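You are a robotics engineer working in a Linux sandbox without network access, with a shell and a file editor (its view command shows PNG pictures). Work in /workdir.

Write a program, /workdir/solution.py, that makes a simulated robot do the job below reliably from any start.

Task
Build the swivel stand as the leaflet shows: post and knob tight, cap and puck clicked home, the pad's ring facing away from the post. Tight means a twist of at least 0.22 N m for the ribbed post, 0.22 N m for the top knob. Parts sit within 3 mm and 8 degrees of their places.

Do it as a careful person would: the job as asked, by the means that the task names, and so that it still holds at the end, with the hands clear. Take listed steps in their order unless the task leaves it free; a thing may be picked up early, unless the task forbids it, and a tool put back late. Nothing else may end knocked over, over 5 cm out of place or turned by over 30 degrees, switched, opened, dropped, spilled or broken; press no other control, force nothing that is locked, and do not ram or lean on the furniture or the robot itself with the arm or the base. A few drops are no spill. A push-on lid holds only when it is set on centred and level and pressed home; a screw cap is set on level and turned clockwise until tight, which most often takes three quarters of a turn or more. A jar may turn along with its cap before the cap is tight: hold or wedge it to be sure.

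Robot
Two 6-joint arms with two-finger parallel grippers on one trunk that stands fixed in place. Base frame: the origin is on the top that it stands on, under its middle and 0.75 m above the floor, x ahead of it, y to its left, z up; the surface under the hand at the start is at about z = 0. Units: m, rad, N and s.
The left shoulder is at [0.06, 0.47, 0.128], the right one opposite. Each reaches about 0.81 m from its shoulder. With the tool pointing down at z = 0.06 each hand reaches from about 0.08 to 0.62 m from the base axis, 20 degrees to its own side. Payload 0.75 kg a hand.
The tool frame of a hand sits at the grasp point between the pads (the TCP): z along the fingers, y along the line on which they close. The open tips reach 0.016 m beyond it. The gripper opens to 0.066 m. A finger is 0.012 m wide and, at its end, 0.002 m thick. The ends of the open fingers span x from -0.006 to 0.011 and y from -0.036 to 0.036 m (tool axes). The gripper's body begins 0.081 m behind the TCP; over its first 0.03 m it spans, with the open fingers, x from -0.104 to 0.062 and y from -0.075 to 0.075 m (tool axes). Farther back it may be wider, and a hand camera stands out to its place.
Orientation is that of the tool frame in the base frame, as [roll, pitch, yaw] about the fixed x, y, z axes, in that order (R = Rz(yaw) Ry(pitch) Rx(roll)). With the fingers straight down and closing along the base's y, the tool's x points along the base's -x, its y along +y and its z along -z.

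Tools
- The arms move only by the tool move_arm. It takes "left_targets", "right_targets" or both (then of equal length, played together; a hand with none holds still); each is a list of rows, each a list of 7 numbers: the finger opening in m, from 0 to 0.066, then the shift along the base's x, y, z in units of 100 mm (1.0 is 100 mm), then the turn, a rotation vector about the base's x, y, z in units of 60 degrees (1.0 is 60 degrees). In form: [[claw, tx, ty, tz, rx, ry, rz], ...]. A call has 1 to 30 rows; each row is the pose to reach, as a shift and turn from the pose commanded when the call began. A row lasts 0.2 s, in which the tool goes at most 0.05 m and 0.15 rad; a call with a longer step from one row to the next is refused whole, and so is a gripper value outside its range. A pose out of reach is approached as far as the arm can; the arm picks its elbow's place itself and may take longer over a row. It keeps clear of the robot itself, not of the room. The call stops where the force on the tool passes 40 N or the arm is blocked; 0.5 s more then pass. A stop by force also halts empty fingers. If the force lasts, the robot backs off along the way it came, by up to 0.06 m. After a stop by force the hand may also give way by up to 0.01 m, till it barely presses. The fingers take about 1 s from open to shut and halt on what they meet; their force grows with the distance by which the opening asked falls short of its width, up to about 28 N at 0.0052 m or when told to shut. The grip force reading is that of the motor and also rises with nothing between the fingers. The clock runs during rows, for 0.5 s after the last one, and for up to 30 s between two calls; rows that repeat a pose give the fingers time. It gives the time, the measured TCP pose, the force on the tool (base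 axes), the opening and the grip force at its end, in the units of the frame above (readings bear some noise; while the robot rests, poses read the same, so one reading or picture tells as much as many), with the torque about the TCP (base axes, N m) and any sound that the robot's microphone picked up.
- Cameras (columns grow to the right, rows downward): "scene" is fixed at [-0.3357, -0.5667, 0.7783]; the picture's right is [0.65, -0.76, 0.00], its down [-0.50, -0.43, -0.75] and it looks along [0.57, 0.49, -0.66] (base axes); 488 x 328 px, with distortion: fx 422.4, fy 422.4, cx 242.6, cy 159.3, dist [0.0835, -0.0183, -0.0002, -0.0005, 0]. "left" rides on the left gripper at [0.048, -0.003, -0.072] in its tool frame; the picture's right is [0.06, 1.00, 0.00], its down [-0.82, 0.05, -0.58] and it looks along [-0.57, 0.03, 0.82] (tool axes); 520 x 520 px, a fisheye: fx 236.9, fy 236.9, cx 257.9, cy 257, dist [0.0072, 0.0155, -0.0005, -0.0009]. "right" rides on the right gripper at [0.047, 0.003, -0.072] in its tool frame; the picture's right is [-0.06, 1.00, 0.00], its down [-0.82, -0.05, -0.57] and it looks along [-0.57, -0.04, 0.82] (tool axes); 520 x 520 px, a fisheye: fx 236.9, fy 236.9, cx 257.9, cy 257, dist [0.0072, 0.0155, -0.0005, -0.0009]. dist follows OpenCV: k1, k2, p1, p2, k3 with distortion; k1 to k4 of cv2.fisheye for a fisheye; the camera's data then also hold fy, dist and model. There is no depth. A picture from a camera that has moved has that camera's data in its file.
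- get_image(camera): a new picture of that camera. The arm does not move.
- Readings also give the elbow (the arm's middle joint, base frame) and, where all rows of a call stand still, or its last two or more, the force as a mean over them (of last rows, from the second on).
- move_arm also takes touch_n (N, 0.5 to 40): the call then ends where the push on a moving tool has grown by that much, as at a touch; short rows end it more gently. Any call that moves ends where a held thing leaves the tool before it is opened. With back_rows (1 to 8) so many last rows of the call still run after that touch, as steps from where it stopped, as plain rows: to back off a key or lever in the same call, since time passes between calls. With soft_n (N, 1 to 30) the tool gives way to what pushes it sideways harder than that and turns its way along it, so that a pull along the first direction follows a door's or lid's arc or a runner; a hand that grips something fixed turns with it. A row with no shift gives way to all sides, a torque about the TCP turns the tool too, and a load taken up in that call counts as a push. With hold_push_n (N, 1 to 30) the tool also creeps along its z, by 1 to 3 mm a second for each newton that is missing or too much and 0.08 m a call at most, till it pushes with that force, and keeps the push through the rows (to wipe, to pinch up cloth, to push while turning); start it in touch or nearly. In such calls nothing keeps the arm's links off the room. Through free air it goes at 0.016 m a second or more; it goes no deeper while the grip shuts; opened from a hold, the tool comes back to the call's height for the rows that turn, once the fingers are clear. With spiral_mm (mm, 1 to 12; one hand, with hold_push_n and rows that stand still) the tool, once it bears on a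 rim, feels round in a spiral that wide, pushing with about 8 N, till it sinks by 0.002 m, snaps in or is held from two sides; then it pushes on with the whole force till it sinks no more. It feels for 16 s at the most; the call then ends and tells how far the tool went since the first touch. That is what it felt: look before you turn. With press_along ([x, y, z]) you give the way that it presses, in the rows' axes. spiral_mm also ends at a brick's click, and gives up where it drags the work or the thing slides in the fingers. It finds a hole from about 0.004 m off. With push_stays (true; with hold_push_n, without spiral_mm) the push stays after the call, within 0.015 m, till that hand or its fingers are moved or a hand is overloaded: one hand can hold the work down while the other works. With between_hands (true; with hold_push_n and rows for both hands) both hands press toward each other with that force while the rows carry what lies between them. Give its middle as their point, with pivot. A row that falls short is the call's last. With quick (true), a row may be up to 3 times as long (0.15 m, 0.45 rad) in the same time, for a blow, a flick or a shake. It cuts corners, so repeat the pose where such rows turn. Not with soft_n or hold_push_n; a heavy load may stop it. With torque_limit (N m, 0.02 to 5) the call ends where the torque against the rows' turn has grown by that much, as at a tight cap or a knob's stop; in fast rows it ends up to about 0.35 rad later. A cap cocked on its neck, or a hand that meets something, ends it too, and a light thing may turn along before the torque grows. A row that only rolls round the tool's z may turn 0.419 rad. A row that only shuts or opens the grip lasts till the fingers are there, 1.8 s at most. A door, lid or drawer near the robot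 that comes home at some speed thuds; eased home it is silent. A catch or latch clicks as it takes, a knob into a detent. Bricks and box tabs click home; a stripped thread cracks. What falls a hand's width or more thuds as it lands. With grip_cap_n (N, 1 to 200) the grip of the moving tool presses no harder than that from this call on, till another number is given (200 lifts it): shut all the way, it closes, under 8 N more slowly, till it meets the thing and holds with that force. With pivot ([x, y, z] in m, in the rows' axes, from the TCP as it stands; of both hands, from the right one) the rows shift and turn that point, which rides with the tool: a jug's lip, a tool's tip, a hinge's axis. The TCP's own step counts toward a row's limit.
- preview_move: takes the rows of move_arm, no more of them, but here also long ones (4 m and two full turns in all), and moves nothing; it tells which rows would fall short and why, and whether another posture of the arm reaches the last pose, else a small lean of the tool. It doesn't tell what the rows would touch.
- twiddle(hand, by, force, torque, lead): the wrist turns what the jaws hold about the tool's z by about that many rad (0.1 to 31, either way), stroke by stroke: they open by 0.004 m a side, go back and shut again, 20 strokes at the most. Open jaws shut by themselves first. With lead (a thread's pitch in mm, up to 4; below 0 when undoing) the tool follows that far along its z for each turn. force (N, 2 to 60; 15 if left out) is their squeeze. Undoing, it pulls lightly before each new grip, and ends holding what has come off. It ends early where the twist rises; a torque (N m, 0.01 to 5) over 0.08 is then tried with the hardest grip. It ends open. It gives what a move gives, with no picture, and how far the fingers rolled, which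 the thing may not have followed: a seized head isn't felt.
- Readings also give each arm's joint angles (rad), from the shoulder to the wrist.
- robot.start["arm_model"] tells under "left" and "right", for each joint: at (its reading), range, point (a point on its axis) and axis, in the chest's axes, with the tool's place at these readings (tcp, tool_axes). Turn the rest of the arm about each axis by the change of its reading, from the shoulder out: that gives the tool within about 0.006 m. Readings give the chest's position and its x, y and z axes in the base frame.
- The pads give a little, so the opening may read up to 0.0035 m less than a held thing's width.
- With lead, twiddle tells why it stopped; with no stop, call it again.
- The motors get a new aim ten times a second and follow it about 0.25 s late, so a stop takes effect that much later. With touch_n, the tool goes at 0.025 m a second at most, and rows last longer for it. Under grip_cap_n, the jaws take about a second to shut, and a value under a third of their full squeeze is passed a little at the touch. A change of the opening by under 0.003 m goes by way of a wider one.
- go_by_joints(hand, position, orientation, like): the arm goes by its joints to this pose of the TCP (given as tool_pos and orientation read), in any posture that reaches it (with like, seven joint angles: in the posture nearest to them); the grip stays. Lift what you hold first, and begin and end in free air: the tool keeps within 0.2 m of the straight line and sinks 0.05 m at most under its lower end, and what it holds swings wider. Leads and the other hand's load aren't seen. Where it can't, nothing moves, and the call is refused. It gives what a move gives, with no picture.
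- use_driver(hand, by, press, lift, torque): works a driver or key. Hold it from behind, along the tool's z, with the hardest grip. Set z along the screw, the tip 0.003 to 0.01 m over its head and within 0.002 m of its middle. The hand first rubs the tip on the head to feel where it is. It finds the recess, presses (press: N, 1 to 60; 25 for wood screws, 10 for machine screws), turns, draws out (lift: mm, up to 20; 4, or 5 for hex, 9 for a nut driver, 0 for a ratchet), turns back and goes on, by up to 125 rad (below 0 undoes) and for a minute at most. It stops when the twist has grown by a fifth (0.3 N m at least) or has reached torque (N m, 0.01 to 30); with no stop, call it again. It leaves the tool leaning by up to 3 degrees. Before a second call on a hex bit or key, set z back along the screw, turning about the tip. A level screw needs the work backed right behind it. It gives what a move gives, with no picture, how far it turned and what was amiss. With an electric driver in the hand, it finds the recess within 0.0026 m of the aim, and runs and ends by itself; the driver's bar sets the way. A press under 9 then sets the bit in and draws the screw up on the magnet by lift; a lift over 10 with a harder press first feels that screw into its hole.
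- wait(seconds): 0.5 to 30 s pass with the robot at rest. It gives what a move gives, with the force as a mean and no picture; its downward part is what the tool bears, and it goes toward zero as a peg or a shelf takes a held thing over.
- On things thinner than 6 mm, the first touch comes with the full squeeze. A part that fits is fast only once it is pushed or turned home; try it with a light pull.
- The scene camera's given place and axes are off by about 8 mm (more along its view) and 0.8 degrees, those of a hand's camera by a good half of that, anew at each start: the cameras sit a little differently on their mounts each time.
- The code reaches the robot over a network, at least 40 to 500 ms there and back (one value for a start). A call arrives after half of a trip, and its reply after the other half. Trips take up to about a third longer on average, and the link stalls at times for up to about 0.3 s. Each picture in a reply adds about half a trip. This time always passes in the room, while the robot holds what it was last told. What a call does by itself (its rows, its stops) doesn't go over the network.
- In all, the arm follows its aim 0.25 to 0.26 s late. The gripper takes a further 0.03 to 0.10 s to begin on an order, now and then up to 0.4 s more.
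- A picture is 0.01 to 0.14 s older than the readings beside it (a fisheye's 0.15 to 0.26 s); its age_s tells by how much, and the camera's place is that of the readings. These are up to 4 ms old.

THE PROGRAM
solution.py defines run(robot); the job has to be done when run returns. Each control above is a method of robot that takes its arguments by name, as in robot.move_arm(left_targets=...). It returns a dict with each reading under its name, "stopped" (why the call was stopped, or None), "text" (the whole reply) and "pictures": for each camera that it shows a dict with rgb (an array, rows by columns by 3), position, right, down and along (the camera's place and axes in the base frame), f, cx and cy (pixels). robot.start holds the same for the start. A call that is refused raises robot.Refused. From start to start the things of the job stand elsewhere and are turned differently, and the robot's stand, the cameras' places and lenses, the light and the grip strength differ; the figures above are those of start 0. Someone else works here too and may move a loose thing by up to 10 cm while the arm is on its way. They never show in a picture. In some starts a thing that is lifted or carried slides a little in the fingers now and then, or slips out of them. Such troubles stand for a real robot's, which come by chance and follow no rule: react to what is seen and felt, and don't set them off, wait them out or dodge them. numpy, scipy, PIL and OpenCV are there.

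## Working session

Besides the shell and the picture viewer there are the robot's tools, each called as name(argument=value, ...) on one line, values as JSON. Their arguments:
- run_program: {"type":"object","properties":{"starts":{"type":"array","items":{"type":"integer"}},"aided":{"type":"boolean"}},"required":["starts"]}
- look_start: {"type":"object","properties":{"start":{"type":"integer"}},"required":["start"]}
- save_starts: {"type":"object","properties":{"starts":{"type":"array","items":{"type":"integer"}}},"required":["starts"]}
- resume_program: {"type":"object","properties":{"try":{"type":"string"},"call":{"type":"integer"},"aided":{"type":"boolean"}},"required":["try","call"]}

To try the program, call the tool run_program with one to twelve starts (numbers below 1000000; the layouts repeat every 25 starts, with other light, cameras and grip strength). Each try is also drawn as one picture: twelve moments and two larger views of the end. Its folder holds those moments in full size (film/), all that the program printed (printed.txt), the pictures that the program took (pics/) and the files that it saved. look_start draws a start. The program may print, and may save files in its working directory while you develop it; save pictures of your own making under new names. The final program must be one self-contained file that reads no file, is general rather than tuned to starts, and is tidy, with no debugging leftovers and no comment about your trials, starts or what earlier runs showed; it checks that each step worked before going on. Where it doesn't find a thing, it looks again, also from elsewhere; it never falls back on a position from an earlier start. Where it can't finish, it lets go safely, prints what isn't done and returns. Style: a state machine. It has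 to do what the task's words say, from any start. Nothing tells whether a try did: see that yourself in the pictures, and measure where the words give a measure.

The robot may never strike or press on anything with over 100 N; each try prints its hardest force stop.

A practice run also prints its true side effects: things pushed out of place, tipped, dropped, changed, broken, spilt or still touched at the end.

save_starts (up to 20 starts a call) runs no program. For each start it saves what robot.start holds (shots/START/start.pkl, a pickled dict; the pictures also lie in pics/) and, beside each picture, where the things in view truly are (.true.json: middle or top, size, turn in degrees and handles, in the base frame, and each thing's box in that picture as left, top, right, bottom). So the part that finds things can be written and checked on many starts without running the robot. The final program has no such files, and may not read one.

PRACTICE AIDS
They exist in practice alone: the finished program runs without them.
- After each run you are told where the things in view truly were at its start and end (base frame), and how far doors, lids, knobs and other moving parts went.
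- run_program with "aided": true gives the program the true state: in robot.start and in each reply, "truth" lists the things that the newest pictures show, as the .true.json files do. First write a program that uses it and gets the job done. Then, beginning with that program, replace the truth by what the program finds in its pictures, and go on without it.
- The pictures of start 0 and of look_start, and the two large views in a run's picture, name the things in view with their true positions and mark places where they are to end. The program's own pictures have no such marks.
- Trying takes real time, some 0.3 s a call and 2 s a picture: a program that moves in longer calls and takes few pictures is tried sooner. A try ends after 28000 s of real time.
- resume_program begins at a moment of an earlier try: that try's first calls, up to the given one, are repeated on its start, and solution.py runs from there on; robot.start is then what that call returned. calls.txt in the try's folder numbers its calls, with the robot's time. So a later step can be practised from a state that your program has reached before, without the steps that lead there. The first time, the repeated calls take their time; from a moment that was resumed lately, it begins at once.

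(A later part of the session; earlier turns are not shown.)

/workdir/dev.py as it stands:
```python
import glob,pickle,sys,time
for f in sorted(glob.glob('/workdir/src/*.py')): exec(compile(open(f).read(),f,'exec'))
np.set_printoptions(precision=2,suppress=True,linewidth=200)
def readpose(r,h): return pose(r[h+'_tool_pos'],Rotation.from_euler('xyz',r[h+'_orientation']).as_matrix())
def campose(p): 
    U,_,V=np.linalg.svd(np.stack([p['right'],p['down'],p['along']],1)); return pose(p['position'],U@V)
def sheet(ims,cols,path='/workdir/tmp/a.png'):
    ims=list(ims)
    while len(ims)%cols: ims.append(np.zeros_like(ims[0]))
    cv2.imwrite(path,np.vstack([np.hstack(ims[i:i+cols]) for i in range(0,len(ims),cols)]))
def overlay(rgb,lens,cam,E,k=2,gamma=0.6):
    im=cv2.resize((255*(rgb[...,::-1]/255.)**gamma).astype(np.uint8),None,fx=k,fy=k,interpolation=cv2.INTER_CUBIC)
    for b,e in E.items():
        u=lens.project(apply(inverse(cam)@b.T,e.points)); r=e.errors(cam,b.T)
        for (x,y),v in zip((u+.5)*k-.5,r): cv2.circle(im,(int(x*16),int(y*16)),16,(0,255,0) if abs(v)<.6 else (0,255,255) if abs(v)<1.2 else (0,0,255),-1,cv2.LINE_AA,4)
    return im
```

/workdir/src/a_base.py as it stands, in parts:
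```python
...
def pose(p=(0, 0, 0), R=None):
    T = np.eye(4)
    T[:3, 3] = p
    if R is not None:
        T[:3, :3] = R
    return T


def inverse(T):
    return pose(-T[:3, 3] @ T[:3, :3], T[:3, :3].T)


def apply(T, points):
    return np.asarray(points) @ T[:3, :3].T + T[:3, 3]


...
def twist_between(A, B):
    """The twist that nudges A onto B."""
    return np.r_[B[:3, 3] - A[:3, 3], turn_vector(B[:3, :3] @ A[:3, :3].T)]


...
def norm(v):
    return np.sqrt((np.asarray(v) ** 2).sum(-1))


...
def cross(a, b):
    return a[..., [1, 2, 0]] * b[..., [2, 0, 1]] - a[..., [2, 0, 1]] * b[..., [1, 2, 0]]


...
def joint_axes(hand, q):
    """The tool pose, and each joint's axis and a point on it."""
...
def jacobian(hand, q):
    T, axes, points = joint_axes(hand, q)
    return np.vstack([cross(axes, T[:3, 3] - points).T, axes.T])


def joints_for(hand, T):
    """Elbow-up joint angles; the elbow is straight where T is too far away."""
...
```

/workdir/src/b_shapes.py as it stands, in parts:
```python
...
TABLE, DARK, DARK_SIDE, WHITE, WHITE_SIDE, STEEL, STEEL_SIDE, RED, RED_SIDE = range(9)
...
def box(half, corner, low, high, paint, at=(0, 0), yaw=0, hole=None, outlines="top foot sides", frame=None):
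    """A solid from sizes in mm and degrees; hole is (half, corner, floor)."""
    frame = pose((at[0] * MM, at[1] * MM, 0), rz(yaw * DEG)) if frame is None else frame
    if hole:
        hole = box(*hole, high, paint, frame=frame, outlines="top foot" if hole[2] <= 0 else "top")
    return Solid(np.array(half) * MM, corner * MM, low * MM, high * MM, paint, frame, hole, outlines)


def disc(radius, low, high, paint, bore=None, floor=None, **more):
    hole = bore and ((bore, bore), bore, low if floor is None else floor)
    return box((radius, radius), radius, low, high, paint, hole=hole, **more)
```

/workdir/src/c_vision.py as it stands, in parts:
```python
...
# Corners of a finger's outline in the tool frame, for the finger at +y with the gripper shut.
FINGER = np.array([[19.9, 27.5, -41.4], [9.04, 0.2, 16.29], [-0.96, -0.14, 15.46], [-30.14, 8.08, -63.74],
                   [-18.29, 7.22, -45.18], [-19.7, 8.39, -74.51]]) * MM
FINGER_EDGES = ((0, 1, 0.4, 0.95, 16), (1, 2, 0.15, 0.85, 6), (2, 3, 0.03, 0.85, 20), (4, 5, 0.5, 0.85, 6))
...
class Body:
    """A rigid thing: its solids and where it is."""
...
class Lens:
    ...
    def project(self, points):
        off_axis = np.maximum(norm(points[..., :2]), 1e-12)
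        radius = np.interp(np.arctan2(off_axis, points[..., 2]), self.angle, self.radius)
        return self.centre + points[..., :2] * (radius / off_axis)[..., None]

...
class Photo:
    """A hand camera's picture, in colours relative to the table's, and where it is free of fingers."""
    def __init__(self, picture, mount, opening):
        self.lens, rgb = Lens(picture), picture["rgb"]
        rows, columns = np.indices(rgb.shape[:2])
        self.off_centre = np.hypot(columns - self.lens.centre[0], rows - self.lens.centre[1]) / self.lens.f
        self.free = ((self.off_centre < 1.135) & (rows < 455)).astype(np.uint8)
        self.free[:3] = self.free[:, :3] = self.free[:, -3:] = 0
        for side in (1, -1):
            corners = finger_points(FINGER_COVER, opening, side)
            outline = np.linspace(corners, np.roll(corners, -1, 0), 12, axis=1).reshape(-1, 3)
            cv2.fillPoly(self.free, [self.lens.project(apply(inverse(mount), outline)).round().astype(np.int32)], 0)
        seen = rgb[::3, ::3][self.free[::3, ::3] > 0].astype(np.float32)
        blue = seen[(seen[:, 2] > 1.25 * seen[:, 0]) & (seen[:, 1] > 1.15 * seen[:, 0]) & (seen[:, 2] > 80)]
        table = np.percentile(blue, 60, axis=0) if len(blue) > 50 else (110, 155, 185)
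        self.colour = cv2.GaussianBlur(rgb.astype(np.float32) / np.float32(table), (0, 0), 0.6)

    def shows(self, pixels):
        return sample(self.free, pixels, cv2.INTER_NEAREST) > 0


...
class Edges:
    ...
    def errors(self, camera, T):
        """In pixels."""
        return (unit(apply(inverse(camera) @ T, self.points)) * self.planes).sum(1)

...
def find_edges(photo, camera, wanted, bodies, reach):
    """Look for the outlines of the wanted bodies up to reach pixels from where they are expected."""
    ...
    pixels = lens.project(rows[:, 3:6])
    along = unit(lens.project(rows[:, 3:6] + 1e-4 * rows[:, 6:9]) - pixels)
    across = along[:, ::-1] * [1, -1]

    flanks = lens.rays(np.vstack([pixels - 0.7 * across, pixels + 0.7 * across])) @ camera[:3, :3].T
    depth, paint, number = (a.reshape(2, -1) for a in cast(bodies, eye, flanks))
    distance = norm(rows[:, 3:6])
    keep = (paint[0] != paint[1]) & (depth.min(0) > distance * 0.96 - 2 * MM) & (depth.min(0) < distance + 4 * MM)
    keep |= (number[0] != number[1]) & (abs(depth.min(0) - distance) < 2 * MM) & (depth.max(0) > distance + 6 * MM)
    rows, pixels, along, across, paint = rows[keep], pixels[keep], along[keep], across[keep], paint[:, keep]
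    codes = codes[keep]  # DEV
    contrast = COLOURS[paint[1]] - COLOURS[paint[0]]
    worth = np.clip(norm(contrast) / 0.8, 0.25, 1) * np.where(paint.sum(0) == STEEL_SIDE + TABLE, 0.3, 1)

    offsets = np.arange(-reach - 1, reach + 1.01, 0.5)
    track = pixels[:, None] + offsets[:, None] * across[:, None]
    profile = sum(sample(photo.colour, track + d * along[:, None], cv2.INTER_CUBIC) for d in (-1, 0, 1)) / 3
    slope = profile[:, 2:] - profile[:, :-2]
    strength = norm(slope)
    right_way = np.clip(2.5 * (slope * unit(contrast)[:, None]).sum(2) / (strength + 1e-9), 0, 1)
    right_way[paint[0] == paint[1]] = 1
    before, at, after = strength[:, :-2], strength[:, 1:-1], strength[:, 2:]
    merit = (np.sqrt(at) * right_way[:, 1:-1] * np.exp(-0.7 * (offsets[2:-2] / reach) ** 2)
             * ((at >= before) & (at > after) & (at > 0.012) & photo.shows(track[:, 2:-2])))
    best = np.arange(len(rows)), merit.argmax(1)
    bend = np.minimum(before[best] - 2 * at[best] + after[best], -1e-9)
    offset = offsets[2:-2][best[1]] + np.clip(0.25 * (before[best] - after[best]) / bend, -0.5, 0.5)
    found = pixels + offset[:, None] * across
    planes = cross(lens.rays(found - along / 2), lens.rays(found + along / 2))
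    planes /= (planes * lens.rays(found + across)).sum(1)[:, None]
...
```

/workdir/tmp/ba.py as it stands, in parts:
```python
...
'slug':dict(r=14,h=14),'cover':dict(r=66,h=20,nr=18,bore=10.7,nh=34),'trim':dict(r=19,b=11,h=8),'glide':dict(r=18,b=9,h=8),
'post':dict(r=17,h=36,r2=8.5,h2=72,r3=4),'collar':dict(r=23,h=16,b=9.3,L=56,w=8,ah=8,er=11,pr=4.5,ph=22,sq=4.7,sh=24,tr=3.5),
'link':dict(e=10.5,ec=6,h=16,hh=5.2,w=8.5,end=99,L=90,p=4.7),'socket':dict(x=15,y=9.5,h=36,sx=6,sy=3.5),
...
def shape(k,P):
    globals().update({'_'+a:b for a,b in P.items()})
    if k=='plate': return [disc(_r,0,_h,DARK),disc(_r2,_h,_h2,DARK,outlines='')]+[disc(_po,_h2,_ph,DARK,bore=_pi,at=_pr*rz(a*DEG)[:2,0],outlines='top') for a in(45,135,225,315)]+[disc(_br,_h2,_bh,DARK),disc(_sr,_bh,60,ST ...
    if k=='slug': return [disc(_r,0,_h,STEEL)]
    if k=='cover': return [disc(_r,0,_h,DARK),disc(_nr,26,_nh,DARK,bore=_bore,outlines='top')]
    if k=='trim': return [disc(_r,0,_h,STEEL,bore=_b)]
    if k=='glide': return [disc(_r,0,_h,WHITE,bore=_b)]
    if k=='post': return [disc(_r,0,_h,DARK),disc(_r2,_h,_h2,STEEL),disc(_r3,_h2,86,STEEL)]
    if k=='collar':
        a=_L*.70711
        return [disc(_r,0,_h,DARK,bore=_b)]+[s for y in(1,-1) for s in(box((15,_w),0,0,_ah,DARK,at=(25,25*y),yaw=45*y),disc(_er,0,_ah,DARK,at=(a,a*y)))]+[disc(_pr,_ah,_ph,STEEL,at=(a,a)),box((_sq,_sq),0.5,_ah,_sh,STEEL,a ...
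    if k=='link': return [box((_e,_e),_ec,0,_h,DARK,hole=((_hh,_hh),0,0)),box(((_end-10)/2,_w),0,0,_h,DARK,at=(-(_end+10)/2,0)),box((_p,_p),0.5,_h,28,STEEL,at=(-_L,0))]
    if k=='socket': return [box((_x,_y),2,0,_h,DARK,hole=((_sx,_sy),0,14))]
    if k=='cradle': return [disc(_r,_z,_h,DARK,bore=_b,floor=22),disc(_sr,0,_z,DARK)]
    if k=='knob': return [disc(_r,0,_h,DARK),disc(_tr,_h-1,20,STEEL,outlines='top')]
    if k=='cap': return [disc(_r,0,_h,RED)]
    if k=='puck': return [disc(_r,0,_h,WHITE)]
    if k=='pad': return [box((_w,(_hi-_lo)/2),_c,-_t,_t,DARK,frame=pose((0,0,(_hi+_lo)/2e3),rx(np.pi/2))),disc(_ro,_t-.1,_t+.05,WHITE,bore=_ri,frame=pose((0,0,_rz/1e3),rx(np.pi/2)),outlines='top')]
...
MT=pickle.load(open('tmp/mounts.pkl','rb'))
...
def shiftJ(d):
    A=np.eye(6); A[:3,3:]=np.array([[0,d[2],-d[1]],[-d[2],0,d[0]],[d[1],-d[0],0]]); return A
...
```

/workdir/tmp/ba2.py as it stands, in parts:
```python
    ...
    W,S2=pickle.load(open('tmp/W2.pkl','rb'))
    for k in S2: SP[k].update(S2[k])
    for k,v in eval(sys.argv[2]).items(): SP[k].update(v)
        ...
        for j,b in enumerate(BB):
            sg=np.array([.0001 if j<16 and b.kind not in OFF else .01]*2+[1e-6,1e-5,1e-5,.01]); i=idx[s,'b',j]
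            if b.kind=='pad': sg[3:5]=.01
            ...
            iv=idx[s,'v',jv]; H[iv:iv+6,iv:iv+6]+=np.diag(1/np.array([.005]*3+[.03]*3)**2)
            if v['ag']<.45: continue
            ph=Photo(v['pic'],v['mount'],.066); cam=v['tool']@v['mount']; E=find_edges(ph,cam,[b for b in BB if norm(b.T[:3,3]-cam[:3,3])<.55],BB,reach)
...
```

```bash
cd /workdir; export OPENBLAS_NUM_THREADS=1; cat > tmp/km.py <<'E'
import sys; sys.path.insert(0,'/workdir'); sys.path.insert(0,'/workdir/tmp')
from ba import *
W,_=pickle.load(open('tmp/W2.pkl','rb'))
def basis(h,T,mode):
    q=joints_for(h,T); J=jacobian(h,q); R=T[:3,:3]; C=[J*0.03]
    if 't' in mode: C.append(np.kron(np.eye(2),R)*([.004]*3+[.03]*3))
    if 'b' in mode: C.append(shiftJ(T[:3,3]-SHOULDER[h])*([.004]*3+[.02]*3))
    if 'g' in mode:
        _,ax,pt=joint_axes(h,q); ms=[(pt[2],.8,1),(pt[3],.7,2),(T[:3,3]-R[:,2]*.12,.6,5)]
        tau=sum(np.where(np.arange(6)<=k,-cross(ax,p-pt)[:,2]*m*9.8,0) for p,m,k in ms)
        C.append((J*tau*[0,.003,.003,.03,.03,0])[:,1:5])
    if 's' in mode: C+= [J*np.sin(q)*.01,J*np.cos(q)*.01]
    if 'l' in mode: C+= [J*(q-[.9,.1,1.5,0,1.5,0])*.02]
    if '2' in mode: C+= [J*np.sin(2*q)*.01,J*np.cos(2*q)*.01]
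    return np.hstack(C)
for s,B,V in W:
  for h in HANDS:
    vs=[v for v in V if v['h']==h and v.get('ag2',0)>.75]
    out=[]
    for mode in('','t','tb','tbg','tbl','tbgl','tbgs','tbgs2','tbglk'):
        A=[basis(h,v['read'],mode) for v in vs]
        if 'k' in mode: A=[np.hstack([a,jacobian(h,v['q'])*np.tanh((joints_for(h,pose(*v['cmd']))-v['q'])/.005)*.005]) for a,v in zip(A,vs)]
        Y=[twist_between(v['read'],v['tool']) for v in vs]
        Wt=[np.linalg.inv(np.linalg.inv(v['H'])*4+np.diag([.0003]*3+[.002]*3)**2) for v in vs]
        Hs=[a.T@w@a for a,w in zip(A,Wt)]; gs=[a.T@w@y for a,w,y in zip(A,Wt,Y)]; H=sum(Hs)+np.eye(len(gs[0])); g=sum(gs)
        r=np.array([y-a@np.linalg.solve(H-Hi,g-gi) for a,y,Hi,gi in zip(A,Y,Hs,gs)])
        out.append(f"{mode}:{np.median(norm(r[:,:3]))*1e3:.2f}/{np.median(norm(r[:,3:]))*57.3:.2f}")
        if mode=='tbglk': x=np.linalg.solve(H,g)
    print(s,h,len(vs),*out); print('    ',x[:6],x[6:12],x[12:18],x[18:22],x[22:28],x[28:])
E
python3 tmp/km.py
```

```text
5 left 8 :4.55/0.46 t:3.97/0.48 tb:1.00/0.27 tbg:0.86/0.32 tbl:0.97/0.32 tbgl:0.91/0.32 tbgs:0.79/0.33 tbgs2:0.99/0.32 tbglk:1.34/0.29
     [ 0.32  0.21  0.02 -1.94 -0.7  -0.47] [-0.7   0.04 -0.21  0.15 -0.01  0.47] [-1.47 -1.14  0.01  0.22 -0.03 -0.22] [-0.09 -0.6  -0.11 -0.02] [-0.02 -0.1  -0.13 -0.04 -0.13  0.04] [ 0.14 -0.11 -0.04 -0.02  0.11  0.18]
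5 right 18 :3.15/0.39 t:1.43/0.32 tb:0.50/0.15 tbg:0.54/0.17 tbl:0.47/0.18 tbgl:0.51/0.18 tbgs:0.60/0.18 tbgs2:0.61/0.18 tbglk:0.54/0.17
     [ 0.47  0.07 -0.2  -2.12  0.96 -0.54] [-0.72  0.1  -0.11  0.01 -0.09 -0.54] [ 0.97  0.57  0.04 -0.33  0.19  0.32] [ 0.14 -0.14  0.04  0.22] [-0.13 -0.21  0.16  0.11  0.44  0.02] [-0.1  -0.36 -0.09 -0.07  0.16  0.01]
3 left 22 :2.65/0.26 t:1.83/0.39 tb:1.18/0.21 tbg:1.22/0.24 tbl:1.04/0.25 tbgl:1.07/0.28 tbgs:1.12/0.28 tbgs2:1.34/0.27 tbglk:1.11/0.30
     [-0.19 -0.09  0.1   0.86 -0.95  0.47] [-0.78 -0.03  0.16  0.17 -0.04 -0.47] [-0.62  0.28  0.92  0.11 -0.05  0.13] [-0.18  1.03  0.05 -0.62] [ 0.03 -0.19 -0.3  -0.26 -0.73 -0.02] [-0.04 -0.09 -0.2   0.08  0.71 -0.23]
3 right 22 :4.78/0.49 t:3.99/0.34 tb:3.59/0.33 tbg:3.41/0.35 tbl:3.44/0.43 tbgl:3.48/0.47 tbgs:3.26/0.46 tbgs2:3.17/0.57 tbglk:3.39/0.40
     [-0.33 -0.64 -0.2   2.57  0.26  0.7 ] [-1.    0.38 -0.73 -0.01  0.01  0.7 ] [ 1.38 -0.92 -0.45  0.1   0.22 -0.22] [-0.11  2.26 -0.55 -1.82] [ 0.16 -0.65 -1.02 -0.61 -1.64 -0.17] [-1.37 -0.59 -1.2  -0.31 -0.58 -0.29]
8 left 23 :3.48/0.43 t:2.11/0.43 tb:0.91/0.14 tbg:0.89/0.14 tbl:0.82/0.14 tbgl:0.86/0.15 tbgs:0.81/0.16 tbgs2:0.84/0.15 tbglk:0.76/0.19
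     [ 0.28 -0.06 -0.24 -1.36  1.19 -0.73] [-0.7   0.03  0.    0.11 -0.07  0.73] [ 0.94 -0.6  -0.42  0.45  0.49 -0.19] [-0.31 -0.68  0.38  0.2 ] [-0.1   0.4   0.18  0.36  0.39 -0.03] [0.14 0.14 0.52 0.14 0.23 0.13]
8 right 23 :2.64/0.34 t:1.72/0.28 tb:0.66/0.15 tbg:0.73/0.14 tbl:0.80/0.15 tbgl:0.80/0.13 tbgs:0.79/0.13 tbgs2:0.77/0.12 tbglk:0.75/0.14
     [ 0.07  0.09  0.52 -0.39 -1.61  0.45] [-0.65  0.06 -0.1  -0.08 -0.09  0.45] [-1.27  0.16  0.34 -0.05 -0.19  0.05] [-0.28 -0.03  0.24 -0.02] [0.   0.15 0.03 0.18 0.05 0.01] [0.16 0.07 0.03 0.09 0.3  0.1 ]
13 left 22 :1.92/0.41 t:1.50/0.30 tb:0.79/0.18 tbg:0.81/0.19 tbl:0.91/0.18 tbgl:0.85/0.22 tbgs:0.85/0.23 tbgs2:0.87/0.26 tbglk:1.10/0.26
     [-0.06  0.52 -0.26  0.29 -0.34  0.38] [-0.69  0.22  0.34  0.27 -0.01 -0.38] [-1.05  0.64  0.65  0.07  0.27  0.04] [-0.68 -0.09 -0.2   0.71] [-0.43  0.31  0.08  0.12  0.35 -0.03] [ 0.34  0.06 -0.16  0.29 -0.22 -0.23]
13 right 19 :2.24/0.34 t:1.14/0.25 tb:0.77/0.18 tbg:0.81/0.20 tbl:0.89/0.22 tbgl:0.84/0.21 tbgs:0.65/0.21 tbgs2:0.60/0.22 tbglk:0.79/0.19
     [-0.32  0.11 -0.05  1.31 -0.29  0.9 ] [-0.68  0.08 -0.21 -0.06 -0.08  0.9 ] [-0.89 -0.62 -0.41  0.14 -0.04 -0.21] [ 0.12 -0.48  0.54 -0.14] [-0.13 -0.02  0.19  0.42  0.18  0.04] [0.13 0.07 0.03 0.18 0.39 0.01]
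20 left 20 :2.30/0.18 t:1.08/0.20 tb:0.67/0.13 tbg:0.77/0.14 tbl:0.75/0.14 tbgl:0.76/0.15 tbgs:0.81/0.14 tbgs2:0.75/0.14 tbglk:0.82/0.17
     [-0.27  0.28 -0.03  1.11  0.35 -0.5 ] [-0.76 -0.03 -0.23  0.1  -0.    0.5 ] [ 0.42  0.29 -0.29  0.06 -0.27  0.18] [-0.12 -0.12 -0.01 -0.11] [-0.1   0.12  0.06  0.21  0.12 -0.01] [ 0.    0.04 -0.02  0.08  0.09  0.09]
20 right 23 :2.39/0.33 t:1.57/0.31 tb:0.60/0.14 tbg:0.72/0.15 tbl:0.66/0.14 tbgl:0.71/0.14 tbgs:0.68/0.15 tbgs2:0.73/0.15 tbglk:0.68/0.14
     [ 0.23  0.03  0.1  -1.17 -0.95  0.39] [-0.72  0.07 -0.17  0.   -0.07  0.39] [-1.3   0.43 -0.39 -0.11 -0.06  0.16] [-0.12 -0.18  0.04 -0.08] [-0.04  0.1  -0.01  0.08  0.   -0.  ] [ 0.11  0.09 -0.05 -0.05 -0.01  0.11]
```

```bash
cd /workdir; export OPENBLAS_NUM_THREADS=1; cat > tmp/v.py <<'E'
import sys; sys.path.insert(0,'/workdir'); sys.path.insert(0,'/workdir/tmp')
from ba import *
W,SP=pickle.load(open('tmp/W2.pkl','rb'))
ims=[]
for s,B,V in W:
  print(s,[MT[s,h]['position']*1e3 for h in HANDS])
  BB=[Body(k,shape(k,SP[k]),T) for k,T in B]
  for v in V:
    if s==3 and v['h']=='right': print(v['i'],twist_between(v['read'],v['tool'])*[1e3,1e3,1e3,57.3,57.3,57.3],round(v.get('ag2',0),2))
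    if (s,v['i']) in((3,6),(5,30),(5,14),(3,9)):
        ph=Photo(v['pic'],v['mount'],.066); cam=v['tool']@v['mount']; E=find_edges(ph,cam,BB,BB,3)
        im=overlay(v['pic']['rgb'],ph.lens,cam,E,k=3 if s==5 else 1.5); 
        if s==5: im=im[:560,390:1170]
        else: im[cv2.resize(ph.free,im.shape[:2])==0,2]=130; im=im[:560]
        ims.append(im)
sheet(ims,2)
E
python3 tmp/v.py
```

```text
5 [array([ 58.26,  -1.78, -71.19]), array([ 51.99,   5.75, -72.84])]
3 [array([ 47.86,  -0.2 , -75.5 ]), array([ 48.39,   0.75, -63.  ])]
3 [-4.31  1.75  1.98  2.97  3.55 -3.89] 0.83
4 [-0.87  4.27  9.37  3.67  2.81 -4.66] 0.83
5 [-2.04  1.99  2.22  3.77  3.74 -4.12] 0.84
6 [-0.88  0.41  9.18  3.13  3.72 -3.83] 0.82
7 [-1.21 -2.31  7.86  1.97  4.52 -3.26] 0.85
8 [-1.04 -1.65  6.76  2.51  3.94 -2.85] 0.86
9 [-1.2   0.38  9.58  2.46  3.46 -3.69] 0.86
10 [-2.61 -4.44  5.23  1.57  3.98 -2.12] 0.87
11 [ 0.55  3.6   3.63  3.51  2.87 -2.87] 0.85
12 [-0.02 -8.71  1.29  2.64  4.32 -3.09] 0.87
13 [-1.69  3.76 11.07  3.59  3.3  -4.48] 0.85
14 [-6.53  2.8   0.95  2.53  4.05 -4.06] 0.82
15 [ -7.18 -10.14   0.67   1.82   4.41  -2.86] 0.85
16 [-3.95 -1.49  2.76  1.74  4.37 -3.07] 0.87
17 [-9.68 -2.97 -1.48  1.54  4.11 -4.38] 0.85
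18 [-2.37  0.42  8.54  1.85  3.85 -5.5 ] 0.84
19 [ 3.3  -2.88  9.15  2.53  4.52 -5.37] 0.82
20 [ 6.72  5.41 20.75  2.84  3.08 -4.94] 0.83
21 [  1.82 -15.18   2.39   1.41   3.11  -6.36] 0.86
22 [ 0.61  7.5  12.12 -2.41 -6.14  5.86] 0
23 [ -3.07 -12.19   0.46   3.45   2.42  -6.05] 0.91
24 [-0.97 -0.75  2.63  4.53  2.51 -4.53] 0.86
25 [-2.55  4.62  2.2   4.41  1.77 -4.94] 0.82
8 [array([ 46.94,  -2.88, -70.1 ]), array([ 51.09,   5.28, -75.49])]
13 [array([ 51.77,  -3.28, -71.74]), array([ 50.98,   2.79, -77.49])]
20 [array([ 46.36,  -2.95, -66.13]), array([ 44.87,   4.39, -64.66])]
```

View /workdir/tmp/a.png

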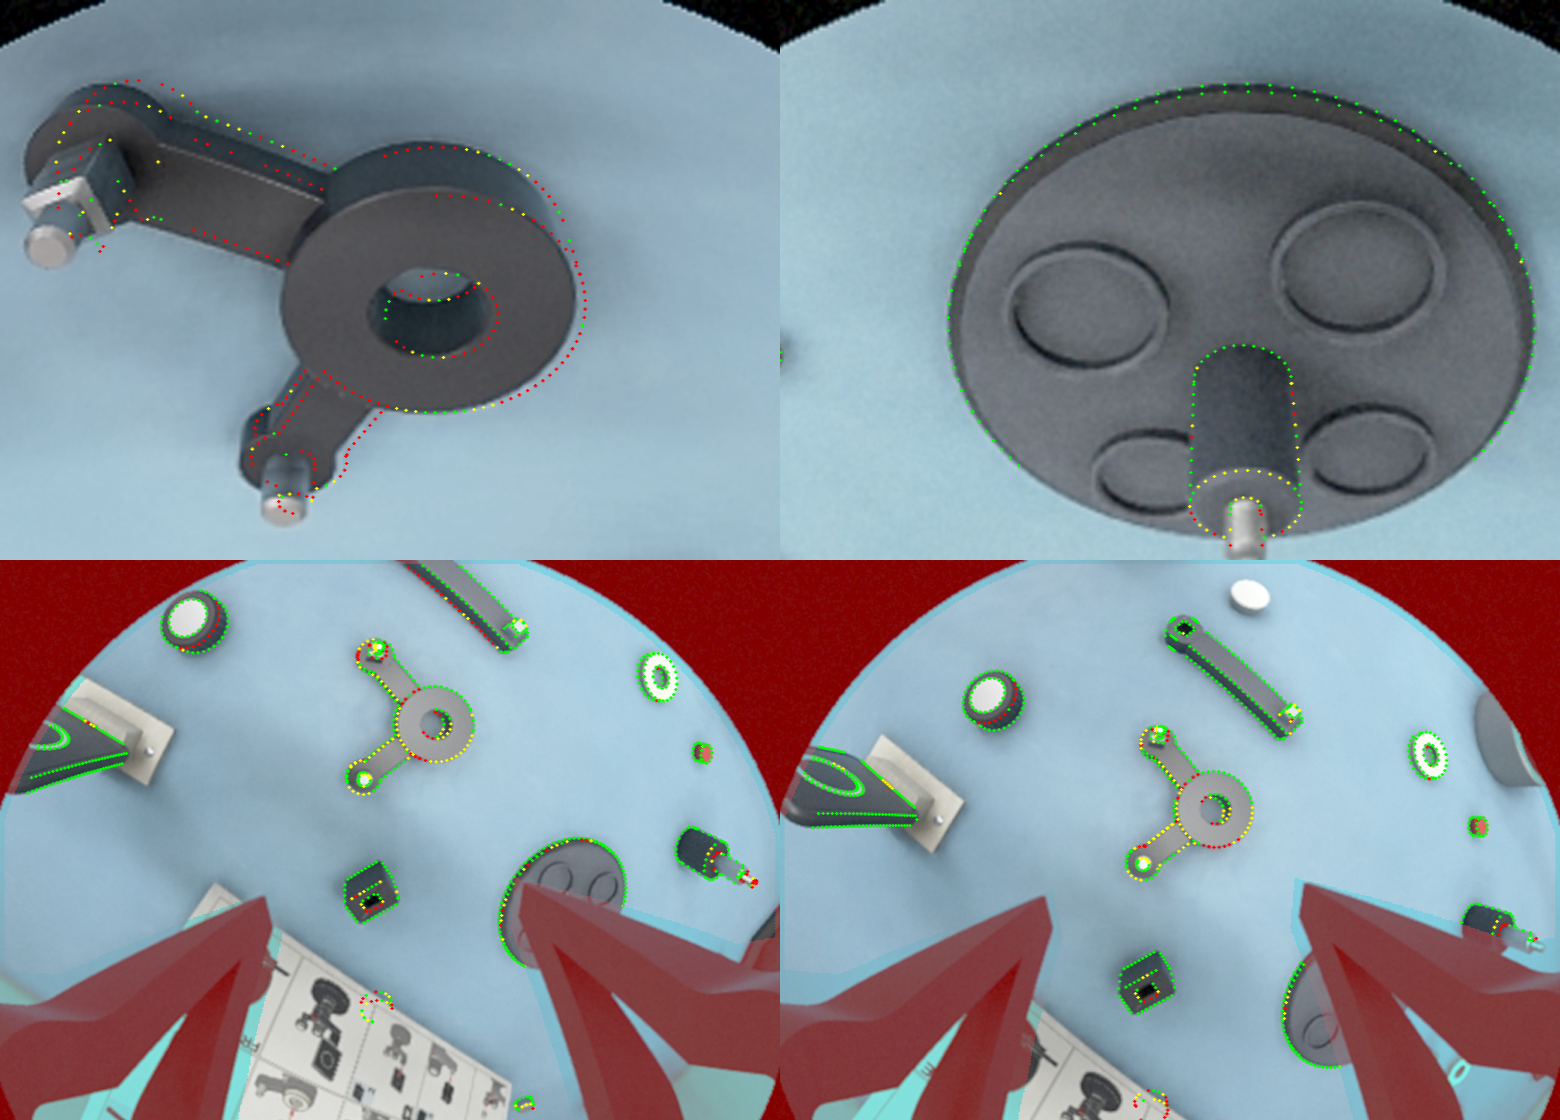

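```bash
cd /workdir; export OPENBLAS_NUM_THREADS=1; python3 - <<'E'
s=open('src/c_vision.py').read()
s=s.replace("(depth.max(0) > distance + 6 * MM)\n","(depth.max(0) > distance + 1.5 * MM)\n    shade = np.where(depth[0] < depth[1], -0.1, 0.1)[keep, None]\n")
s=s.replace("contrast = COLOURS[paint[1]] - COLOURS[paint[0]]\n","contrast = np.where((paint[0] == paint[1])[:, None], shade, COLOURS[paint[1]] - COLOURS[paint[0]])\n")
s=s.replace("    right_way[paint[0] == paint[1]] = 1\n","")
open('src/c_vision.py','w').write(s)
s=open('tmp/ba.py').read()
s=s.replace("L=56,w=8","L=50,L2=62,w=8").replace("a=_L*.70711\n","a=_L*.70711; b=_L2*.70711\n").replace("at=(a,a*y)","at=(a,a) if y>0 else (b,-b)").replace("at=(a,-a)","at=(b,-b)").replace("box((15,_w),0,0,_ah,DARK,at=(25,25*y)","box((17,_w),0,0,_ah,DARK,at=(27,27*y)")
s=s.replace("disc(_r2,_h,_h2,DARK,outlines='')","disc(_r2,_h,_h2,DARK,outlines='top')")
open('tmp/ba.py','w').write(s)
import pickle,numpy as np
W,SP=pickle.load(open('tmp/W2.pkl','rb'))
W[0][1][-1][1][:2,3]=[0.438,-0.092]
pickle.dump((W,SP),open('tmp/W2.pkl','wb'))
E
time python3 tmp/ba2.py "[8,6,5,4,3]" "dict(collar=dict(L=50,L2=62,pr=4.3,tr=3.2))" >/dev/null;  python3 tmp/ba2.py "[2.5,2.5,2,2,2]" "dict(plate=dict(po=16.6,pi=14.7,r2=62,h=2.5,sr=3.6))" | tail -15
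```

```text
2 0.08218555155757162 {'link': 0.83, 'pad': 0.92, 'knob': 0.91, 'puck': 0.72, 'slug': 0.86, 'glide': 0.95, 'cradle': 0.88, 'trim': 0.92, 'socket': 0.9, 'plate': 0.88, 'collar': 0.83, 'cap': 0.93, 'cover': 0.87, 'post': 0.8}
plate {'r': 65.91, 'h': 4.35, 'r2': 61.62, 'h2': 7.01, 'pr': 38.26, 'po': 16.23, 'pi': 15.23, 'ph': 10.97, 'br': 10.66, 'bh': 44.9, 'sr': 3.0}
slug {'r': 13.46, 'h': 13.28}
cover {'r': 65.4, 'h': 19.63, 'nr': 19.82, 'bore': 11.4, 'nh': 34.07}
trim {'r': 20.8, 'b': 11.6, 'h': 7.45}
glide {'r': 19.44, 'b': 9.16, 'h': 7.34}
post {'r': 19.39, 'h': 39.58, 'r2': 8.78, 'h2': 71.72, 'r3': 3.47}
collar {'r': 23.9, 'h': 17.26, 'b': 9.31, 'L': 55.0, 'L2': 56.96, 'w': 7.91, 'ah': 9.12, 'er': 10.85, 'pr': 3.91, 'ph': 21.75, 'sq': 4.87, 'sh': 24.46, 'tr': 2.5}
link {'e': 10.62, 'ec': 7.52, 'h': 15.21, 'hh': 5.05, 'w': 8.55, 'end': 99.07, 'L': 89.34, 'p': 3.79}
socket {'x': 15.7, 'y': 9.8, 'h': 35.85, 'sx': 6.67, 'sy': 4.73}
cradle {'r': 17.84, 'z': 16.95, 'h': 25.36, 'b': 14.08, 'sr': 10.46}
knob {'r': 19.0, 'h': 17.4, 'tr': 12.18}
cap {'r': 8.69, 'h': 10.15}
puck {'r': 13.91, 'h': 11.33}
pad {'w': 42.28, 'lo': 21.78, 'hi': 122.42, 'c': 9.56, 't': 3.52, 'ro': 23.38, 'ri': 19.29, 'rz': 75.79}
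real	0m34.777s
user	0m33.066s
sys	0m0.450s
```

```bash
cd /workdir; export OPENBLAS_NUM_THREADS=1; cat >> dev.py <<'E'
def crop_overlay(rgb,lens,cam,E,b,n=400,pad=12):
    u=lens.project(apply(inverse(cam)@b.T,E[b].points)) if len(E[b].points) else lens.project(apply(inverse(cam)@b.T,np.zeros((1,3))))
    c=(u.max(0)+u.min(0))/2; h=(u.max(0)-u.min(0)).max()/2+pad; k=n/2/h
    M=np.array([[k,0,n/2-k*c[0]],[0,k,n/2-k*c[1]]])
    im=cv2.warpAffine((255*(rgb[...,::-1]/255.)**.6).astype(np.uint8),M,(n,n),flags=cv2.INTER_CUBIC)
    for bb,e in E.items():
        u=lens.project(apply(inverse(cam)@bb.T,e.points)); r=e.errors(cam,bb.T)
        for (x,y),v in zip(u*k+M[:,2],r): cv2.circle(im,(int(x*16),int(y*16)),18,(0,255,0) if abs(v)<.6 else (0,255,255) if abs(v)<1.2 else (0,0,255),-1,cv2.LINE_AA,4)
    return im[::-1,::-1].copy()
E
cat > tmp/v.py <<'E'
import sys; sys.path.insert(0,'/workdir'); sys.path.insert(0,'/workdir/tmp')
from ba import *
W,SP=pickle.load(open('tmp/W2.pkl','rb'))
ims=[]
for s,B,V in W:
  BB=[Body(k,shape(k,SP[k]),T) for k,T in B]
  for v in V:
    k={(5,12):'collar',(5,13):'collar',(5,15):'collar',(5,29):'plate',(8,18):'link',(8,21):'link',(5,8):'socket',(8,49):'post'}.get((s,v['i']))
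    if k:
        ph=Photo(v['pic'],v['mount'],.066); cam=v['tool']@v['mount']; E=find_edges(ph,cam,BB,BB,3)
        ims.append(crop_overlay(v['pic']['rgb'],ph.lens,cam,E,[b for b in BB if b.kind==k][0])); print(s,v['i'],v['ag'])
sheet(ims,4)
E
python3 tmp/v.py
```

```text
5 8 0.6101741682537246
5 12 0.5061540083675855
5 13 0.30574799628151916
5 15 0.4287020660647218
5 29 0.7673659439659546
8 18 0.6371593245701391
8 21 0.6280353554811064
8 49 0.5476989779779133
```

View /workdir/tmp/a.png

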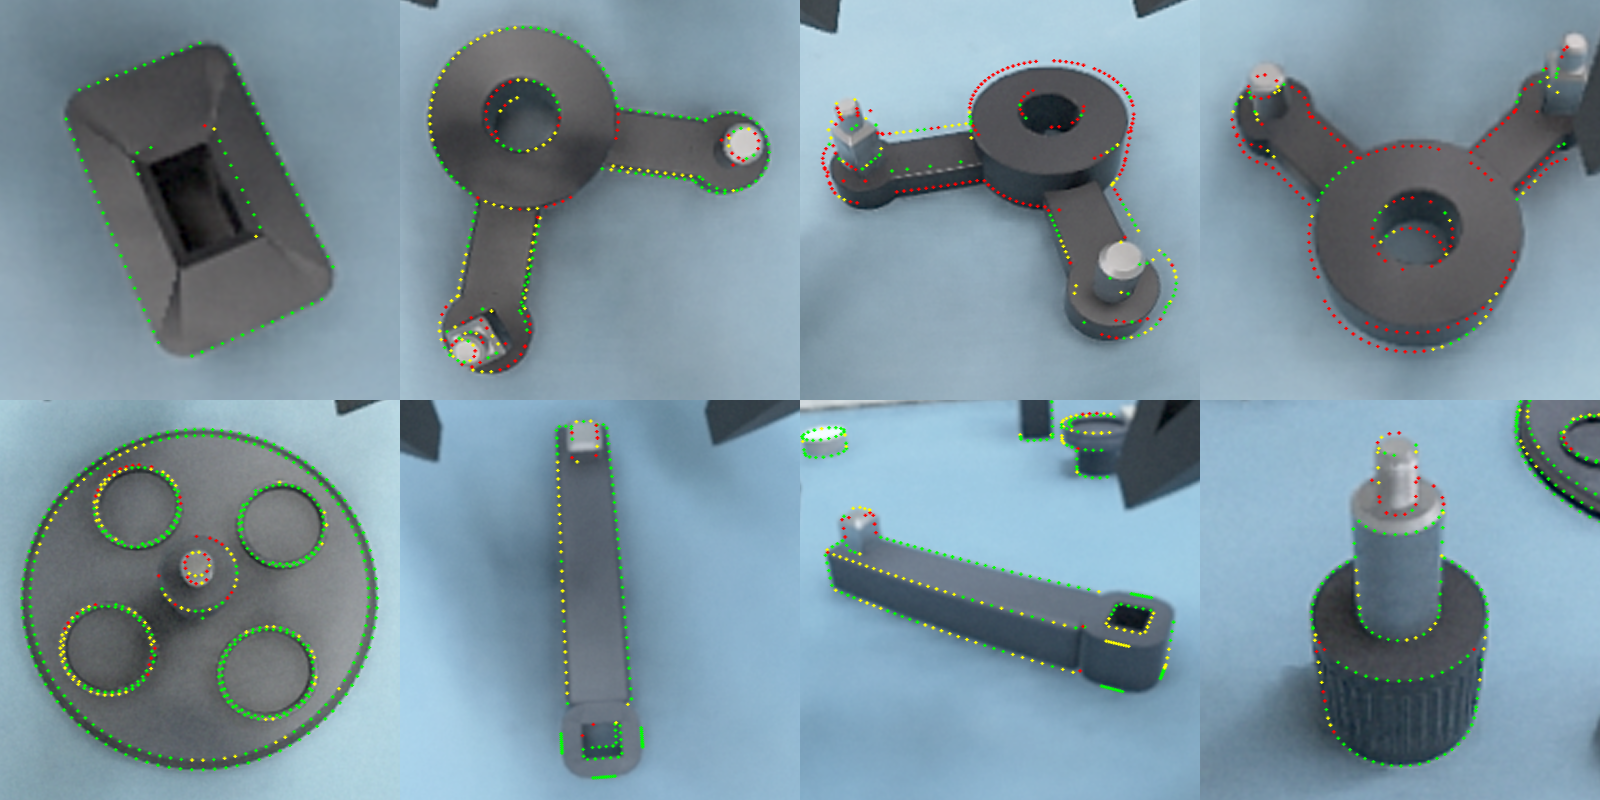

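```bash
cd /workdir; export OPENBLAS_NUM_THREADS=1; python3 - <<'E'
s=open('tmp/ba.py').read()
s=s.replace("L=50,L2=62,w=8","ax=39,ay=39,bx=42,by=-39,th=33,w=8")
i=s.index("        a=_L*.70711"); j=s.index("    if k=='link'")
s=s[:i]+"""        return [disc(_r,0,_h,DARK,bore=_b)]+[s for x,y in((_ax,_ay),(_bx,_by)) for s in(box((17,_w),0,0,_ah,DARK,at=(.65*x,.65*y),yaw=np.arctan2(y,x)/DEG),disc(_er,0,_ah,DARK,at=(x,y)))]+[disc(_pr,_ah,_ph,STEEL,at=(_ax,_ay)),box((_sq,_sq),0.5,_ah,_sh,STEEL,at=(_bx,_by)),disc(_tr,_sh,_th,STEEL,at=(_bx,_by))]
"""+s[j:]
s=s.replace("disc(_sr,_bh,60,","disc(_sr,_bh,_sh,").replace("bh=47,","bh=47,sh=59,").replace("_h2,86,","_h2,_h3,").replace("r3=4","r3=4,h3=85").replace("_h,28,","_h,_ph,").replace("p=4.7)","p=4.7,ph=27)").replace("_h-1,20,","_h-1,_th,").replace("tr=12)","tr=12,th=20)")
open('tmp/ba.py','w').write(s)
s=open('tmp/ba2.py').read()
s=s.replace("if v['ag']<.45: continue","if (s,v['i'])==(3,22): continue").replace("[1e-6,1e-5,1e-5,.01]","[1e-6,1e-5,1e-5,.0005 if b.kind=='collar' else .01]").replace("SP[k].update(S2[k])","SP[k].update({a:b for a,b in S2[k].items() if a in SP[k]})").replace(".0001 if j<16",".0002 if j<16")
open('tmp/ba2.py','w').write(s)
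E
python3 tmp/ba2.py "[12,10,8,6,5,4,3]" "{}" >/dev/null;  python3 tmp/ba2.py "[3,2.5,2.5,2,2,2]" "dict(plate=dict(po=16.6,pi=14.7,r2=62,h=2.5,sr=3.8,h2=8),socket=dict(sx=5.8,sy=3.4))" | tail -15
```

```text
2 0.09458253219415459 {'link': 0.84, 'pad': 0.93, 'knob': 0.92, 'puck': 0.71, 'slug': 0.85, 'glide': 0.95, 'cradle': 0.92, 'trim': 0.92, 'socket': 0.9, 'plate': 0.88, 'collar': 0.85, 'cap': 0.93, 'cover': 0.87, 'post': 0.8}
plate {'r': 65.93, 'h': 4.26, 'r2': 61.5, 'h2': 7.21, 'pr': 38.26, 'po': 16.15, 'pi': 15.27, 'ph': 10.79, 'br': 10.7, 'bh': 44.81, 'sh': 59.47, 'sr': 2.94}
slug {'r': 13.44, 'h': 13.25}
cover {'r': 65.42, 'h': 19.62, 'nr': 19.84, 'bore': 11.4, 'nh': 34.07}
trim {'r': 20.78, 'b': 11.6, 'h': 7.43}
glide {'r': 19.44, 'b': 9.16, 'h': 7.32}
post {'r': 19.42, 'h': 39.44, 'r2': 8.79, 'h2': 71.6, 'r3': 3.13, 'h3': 85.41}
collar {'r': 23.79, 'h': 17.23, 'b': 9.36, 'ax': 36.01, 'ay': 41.95, 'bx': 44.44, 'by': -36.0, 'th': 32.5, 'w': 7.89, 'ah': 9.09, 'er': 10.92, 'pr': 3.98, 'ph': 21.77, 'sq': 4.95, 'sh': 24.06, 'tr': 2.56}
link {'e': 10.63, 'ec': 7.56, 'h': 15.17, 'hh': 5.05, 'w': 8.56, 'end': 99.1, 'L': 88.99, 'p': 4.23, 'ph': 25.54}
socket {'x': 15.7, 'y': 9.81, 'h': 35.77, 'sx': 6.07, 'sy': 3.64}
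cradle {'r': 17.82, 'z': 16.86, 'h': 25.2, 'b': 17.79, 'sr': 10.49}
knob {'r': 19.02, 'h': 17.31, 'tr': 12.15, 'th': 19.74}
cap {'r': 8.69, 'h': 10.1}
puck {'r': 13.92, 'h': 11.3}
pad {'w': 42.27, 'lo': 21.76, 'hi': 122.34, 'c': 9.56, 't': 3.51, 'ro': 23.36, 'ri': 19.28, 'rz': 75.72}
```

```bash
cd /workdir; export OPENBLAS_NUM_THREADS=1; cat >> src/b_shapes.py <<'E'


POCKETS = [38.2 * rz(a * DEG)[:2, 0] for a in (45, 135, 225, 315)]
ROUND_PIN, SQUARE_PIN, LINK_PIN = np.array([36.0, 42.0]), np.array([44.3, -36.0]), np.array([-89.3, 0.0])
SHAPES = {
    "plate": [disc(65.9, 0, 4.2, DARK), disc(61.5, 4.2, 7.6, DARK, outlines="top"),
              disc(10.7, 7.6, 44.8, DARK), disc(3.2, 44.8, 59.4, STEEL)]
             + [disc(16.3, 7.6, 10.8, DARK, bore=15.1, at=at, outlines="top") for at in POCKETS],
    "slug": [disc(13.45, 0, 13.3, STEEL)],
    "cover": [disc(65.4, 0, 19.6, DARK), disc(19.85, 24, 34, DARK, bore=11.4, outlines="top")],
    "trim": [disc(20.8, 0, 7.45, STEEL, bore=11.6)],
    "post": [disc(19.4, 0, 39.5, DARK), disc(8.8, 39.5, 71.6, STEEL), disc(3.3, 71.6, 85.4, STEEL)],
    "glide": [disc(19.45, 0, 7.35, WHITE, bore=9.15)],
    "collar": [disc(23.8, 0, 17.25, DARK, bore=9.35), disc(4.0, 9.1, 21.8, STEEL, at=ROUND_PIN),
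               box((4.9, 4.9), 0.5, 9.1, 24, STEEL, at=SQUARE_PIN), disc(2.7, 24, 32.5, STEEL, at=SQUARE_PIN)]
              + [disc(10.9, 0, 9.1, DARK, at=at) for at in (ROUND_PIN, SQUARE_PIN)]
              + [box((17, 7.9), 0, 0, 9.1, DARK, at=0.65 * at, yaw=np.arctan2(at[1], at[0]) / DEG)
                 for at in (ROUND_PIN, SQUARE_PIN)],
    "knob": [disc(19.0, 0, 17.3, DARK), disc(12.15, 17, 19.75, STEEL, outlines="top")],
    "cradle": [disc(17.85, 16.9, 25.3, DARK, bore=14.3, floor=21.5), disc(10.5, 0, 16.9, DARK)],
    "link": [box((10.6, 10.6), 7.5, 0, 15.2, DARK, hole=((5.05, 5.05), 0, 0)),
             box((44.55, 8.55), 0, 0, 15.2, DARK, at=(-54.55, 0)),
             box((4.2, 4.2), 0.5, 15.2, 25.8, STEEL, at=LINK_PIN)],
    "puck": [disc(13.9, 0, 11.3, WHITE)],
    "cap": [disc(8.7, 0, 10.1, RED)],
    "socket": [box((15.7, 9.8), 2, 0, 35.8, DARK, hole=((6.05, 3.6), 0, 14))],
    "pad": [box((42.3, 50.3), 9.5, -3.5, 3.5, DARK, frame=pose((0, 0, 0.072), rx(np.pi / 2))),
            disc(23.35, 3.4, 3.6, WHITE, bore=19.3, frame=pose((0, 0, 0.0757), rx(np.pi / 2)), outlines="top"),
            box((5.5, 3.2), 0, 0, 22, DARK)],
}
E
python3 - <<'E'
s=open('/workdir/src/c_vision.py').read()
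s=s.replace('''    def shows(self, pixels):
''','''    def clutter(self):
        """How surely (0 to 1) each pixel shows something other than the bare table."""
        red, green, blue = cv2.split(self.colour)
        bare = ((red < 1.2 * blue) & (red > 0.7 * blue) & (blue > 0.6) & (self.free > 0)).astype(np.float32)
        weight = cv2.blur(bare, (61, 61))
        red, blue = (c * (weight + 0.02) / (cv2.blur(c * bare, (61, 61)) + 0.02) for c in (red, blue))
        greyness = (red / (blue + 0.01) - 1) / (self.grey_ratio - 1)
        return np.clip(np.maximum((greyness - 0.2) / 0.25, (0.56 - blue) / 0.14), 0, 1)

    def shows(self, pixels):
''').replace("        self.colour = cv2","        self.grey_ratio = float(table[2] / table[0])\n        self.colour = cv2").replace("red, green, blue = cv2.split","red, _, blue = cv2.split")
s=s.replace("""[[19.9, 27.5, -41.4], [9.04, 0.2, 16.29], [-0.96, -0.14, 15.46], [-30.14, 8.08, -63.74],
                   [-18.29, 7.22, -45.18], [-19.7, 8.39, -74.51]]""","""[[19.58, 27.51, -41.62], [8.69, 0.2, 16.09], [-1.31, -0.14, 15.26], [-30.49, 8.08, -63.94],
                   [-18.64, 7.22, -45.38], [-20.05, 8.39, -74.71]]""")
open('/workdir/src/c_vision.py','w').write(s)
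E
cat > tmp/v.py <<'E'
import sys; sys.path.insert(0,'/workdir'); sys.path.insert(0,'/workdir/tmp')
from ba import *
ims=[]
for s,h in((2,'right'),(12,'right'),(13,'right'),(17,'right'),(10,'right'),(3,'right'),(1,'left'),(6,'left'),(12,'left'),(9,'left'),(14,'right'),(20,'left')):
    p=pickle.load(open(f'shots/{s}/start.pkl','rb'))['pictures'][h]; ph=Photo(p,campose(MT[s,h]),.066)
    m=(ph.clutter()*255*ph.free).astype(np.uint8); print(round(ph.grey_ratio,2),end=' ')
    ims.append(cv2.resize(np.vstack([p['rgb'][:260,:,::-1],np.dstack([m[:260]]*3)]),(400,400),interpolation=cv2.INTER_AREA))
sheet(ims,4)
E
python3 tmp/v.py
```

```text
1.42 1.35 1.39 1.33 1.88 1.55 1.75 1.52 1.53 1.75 1.42 1.59 
```

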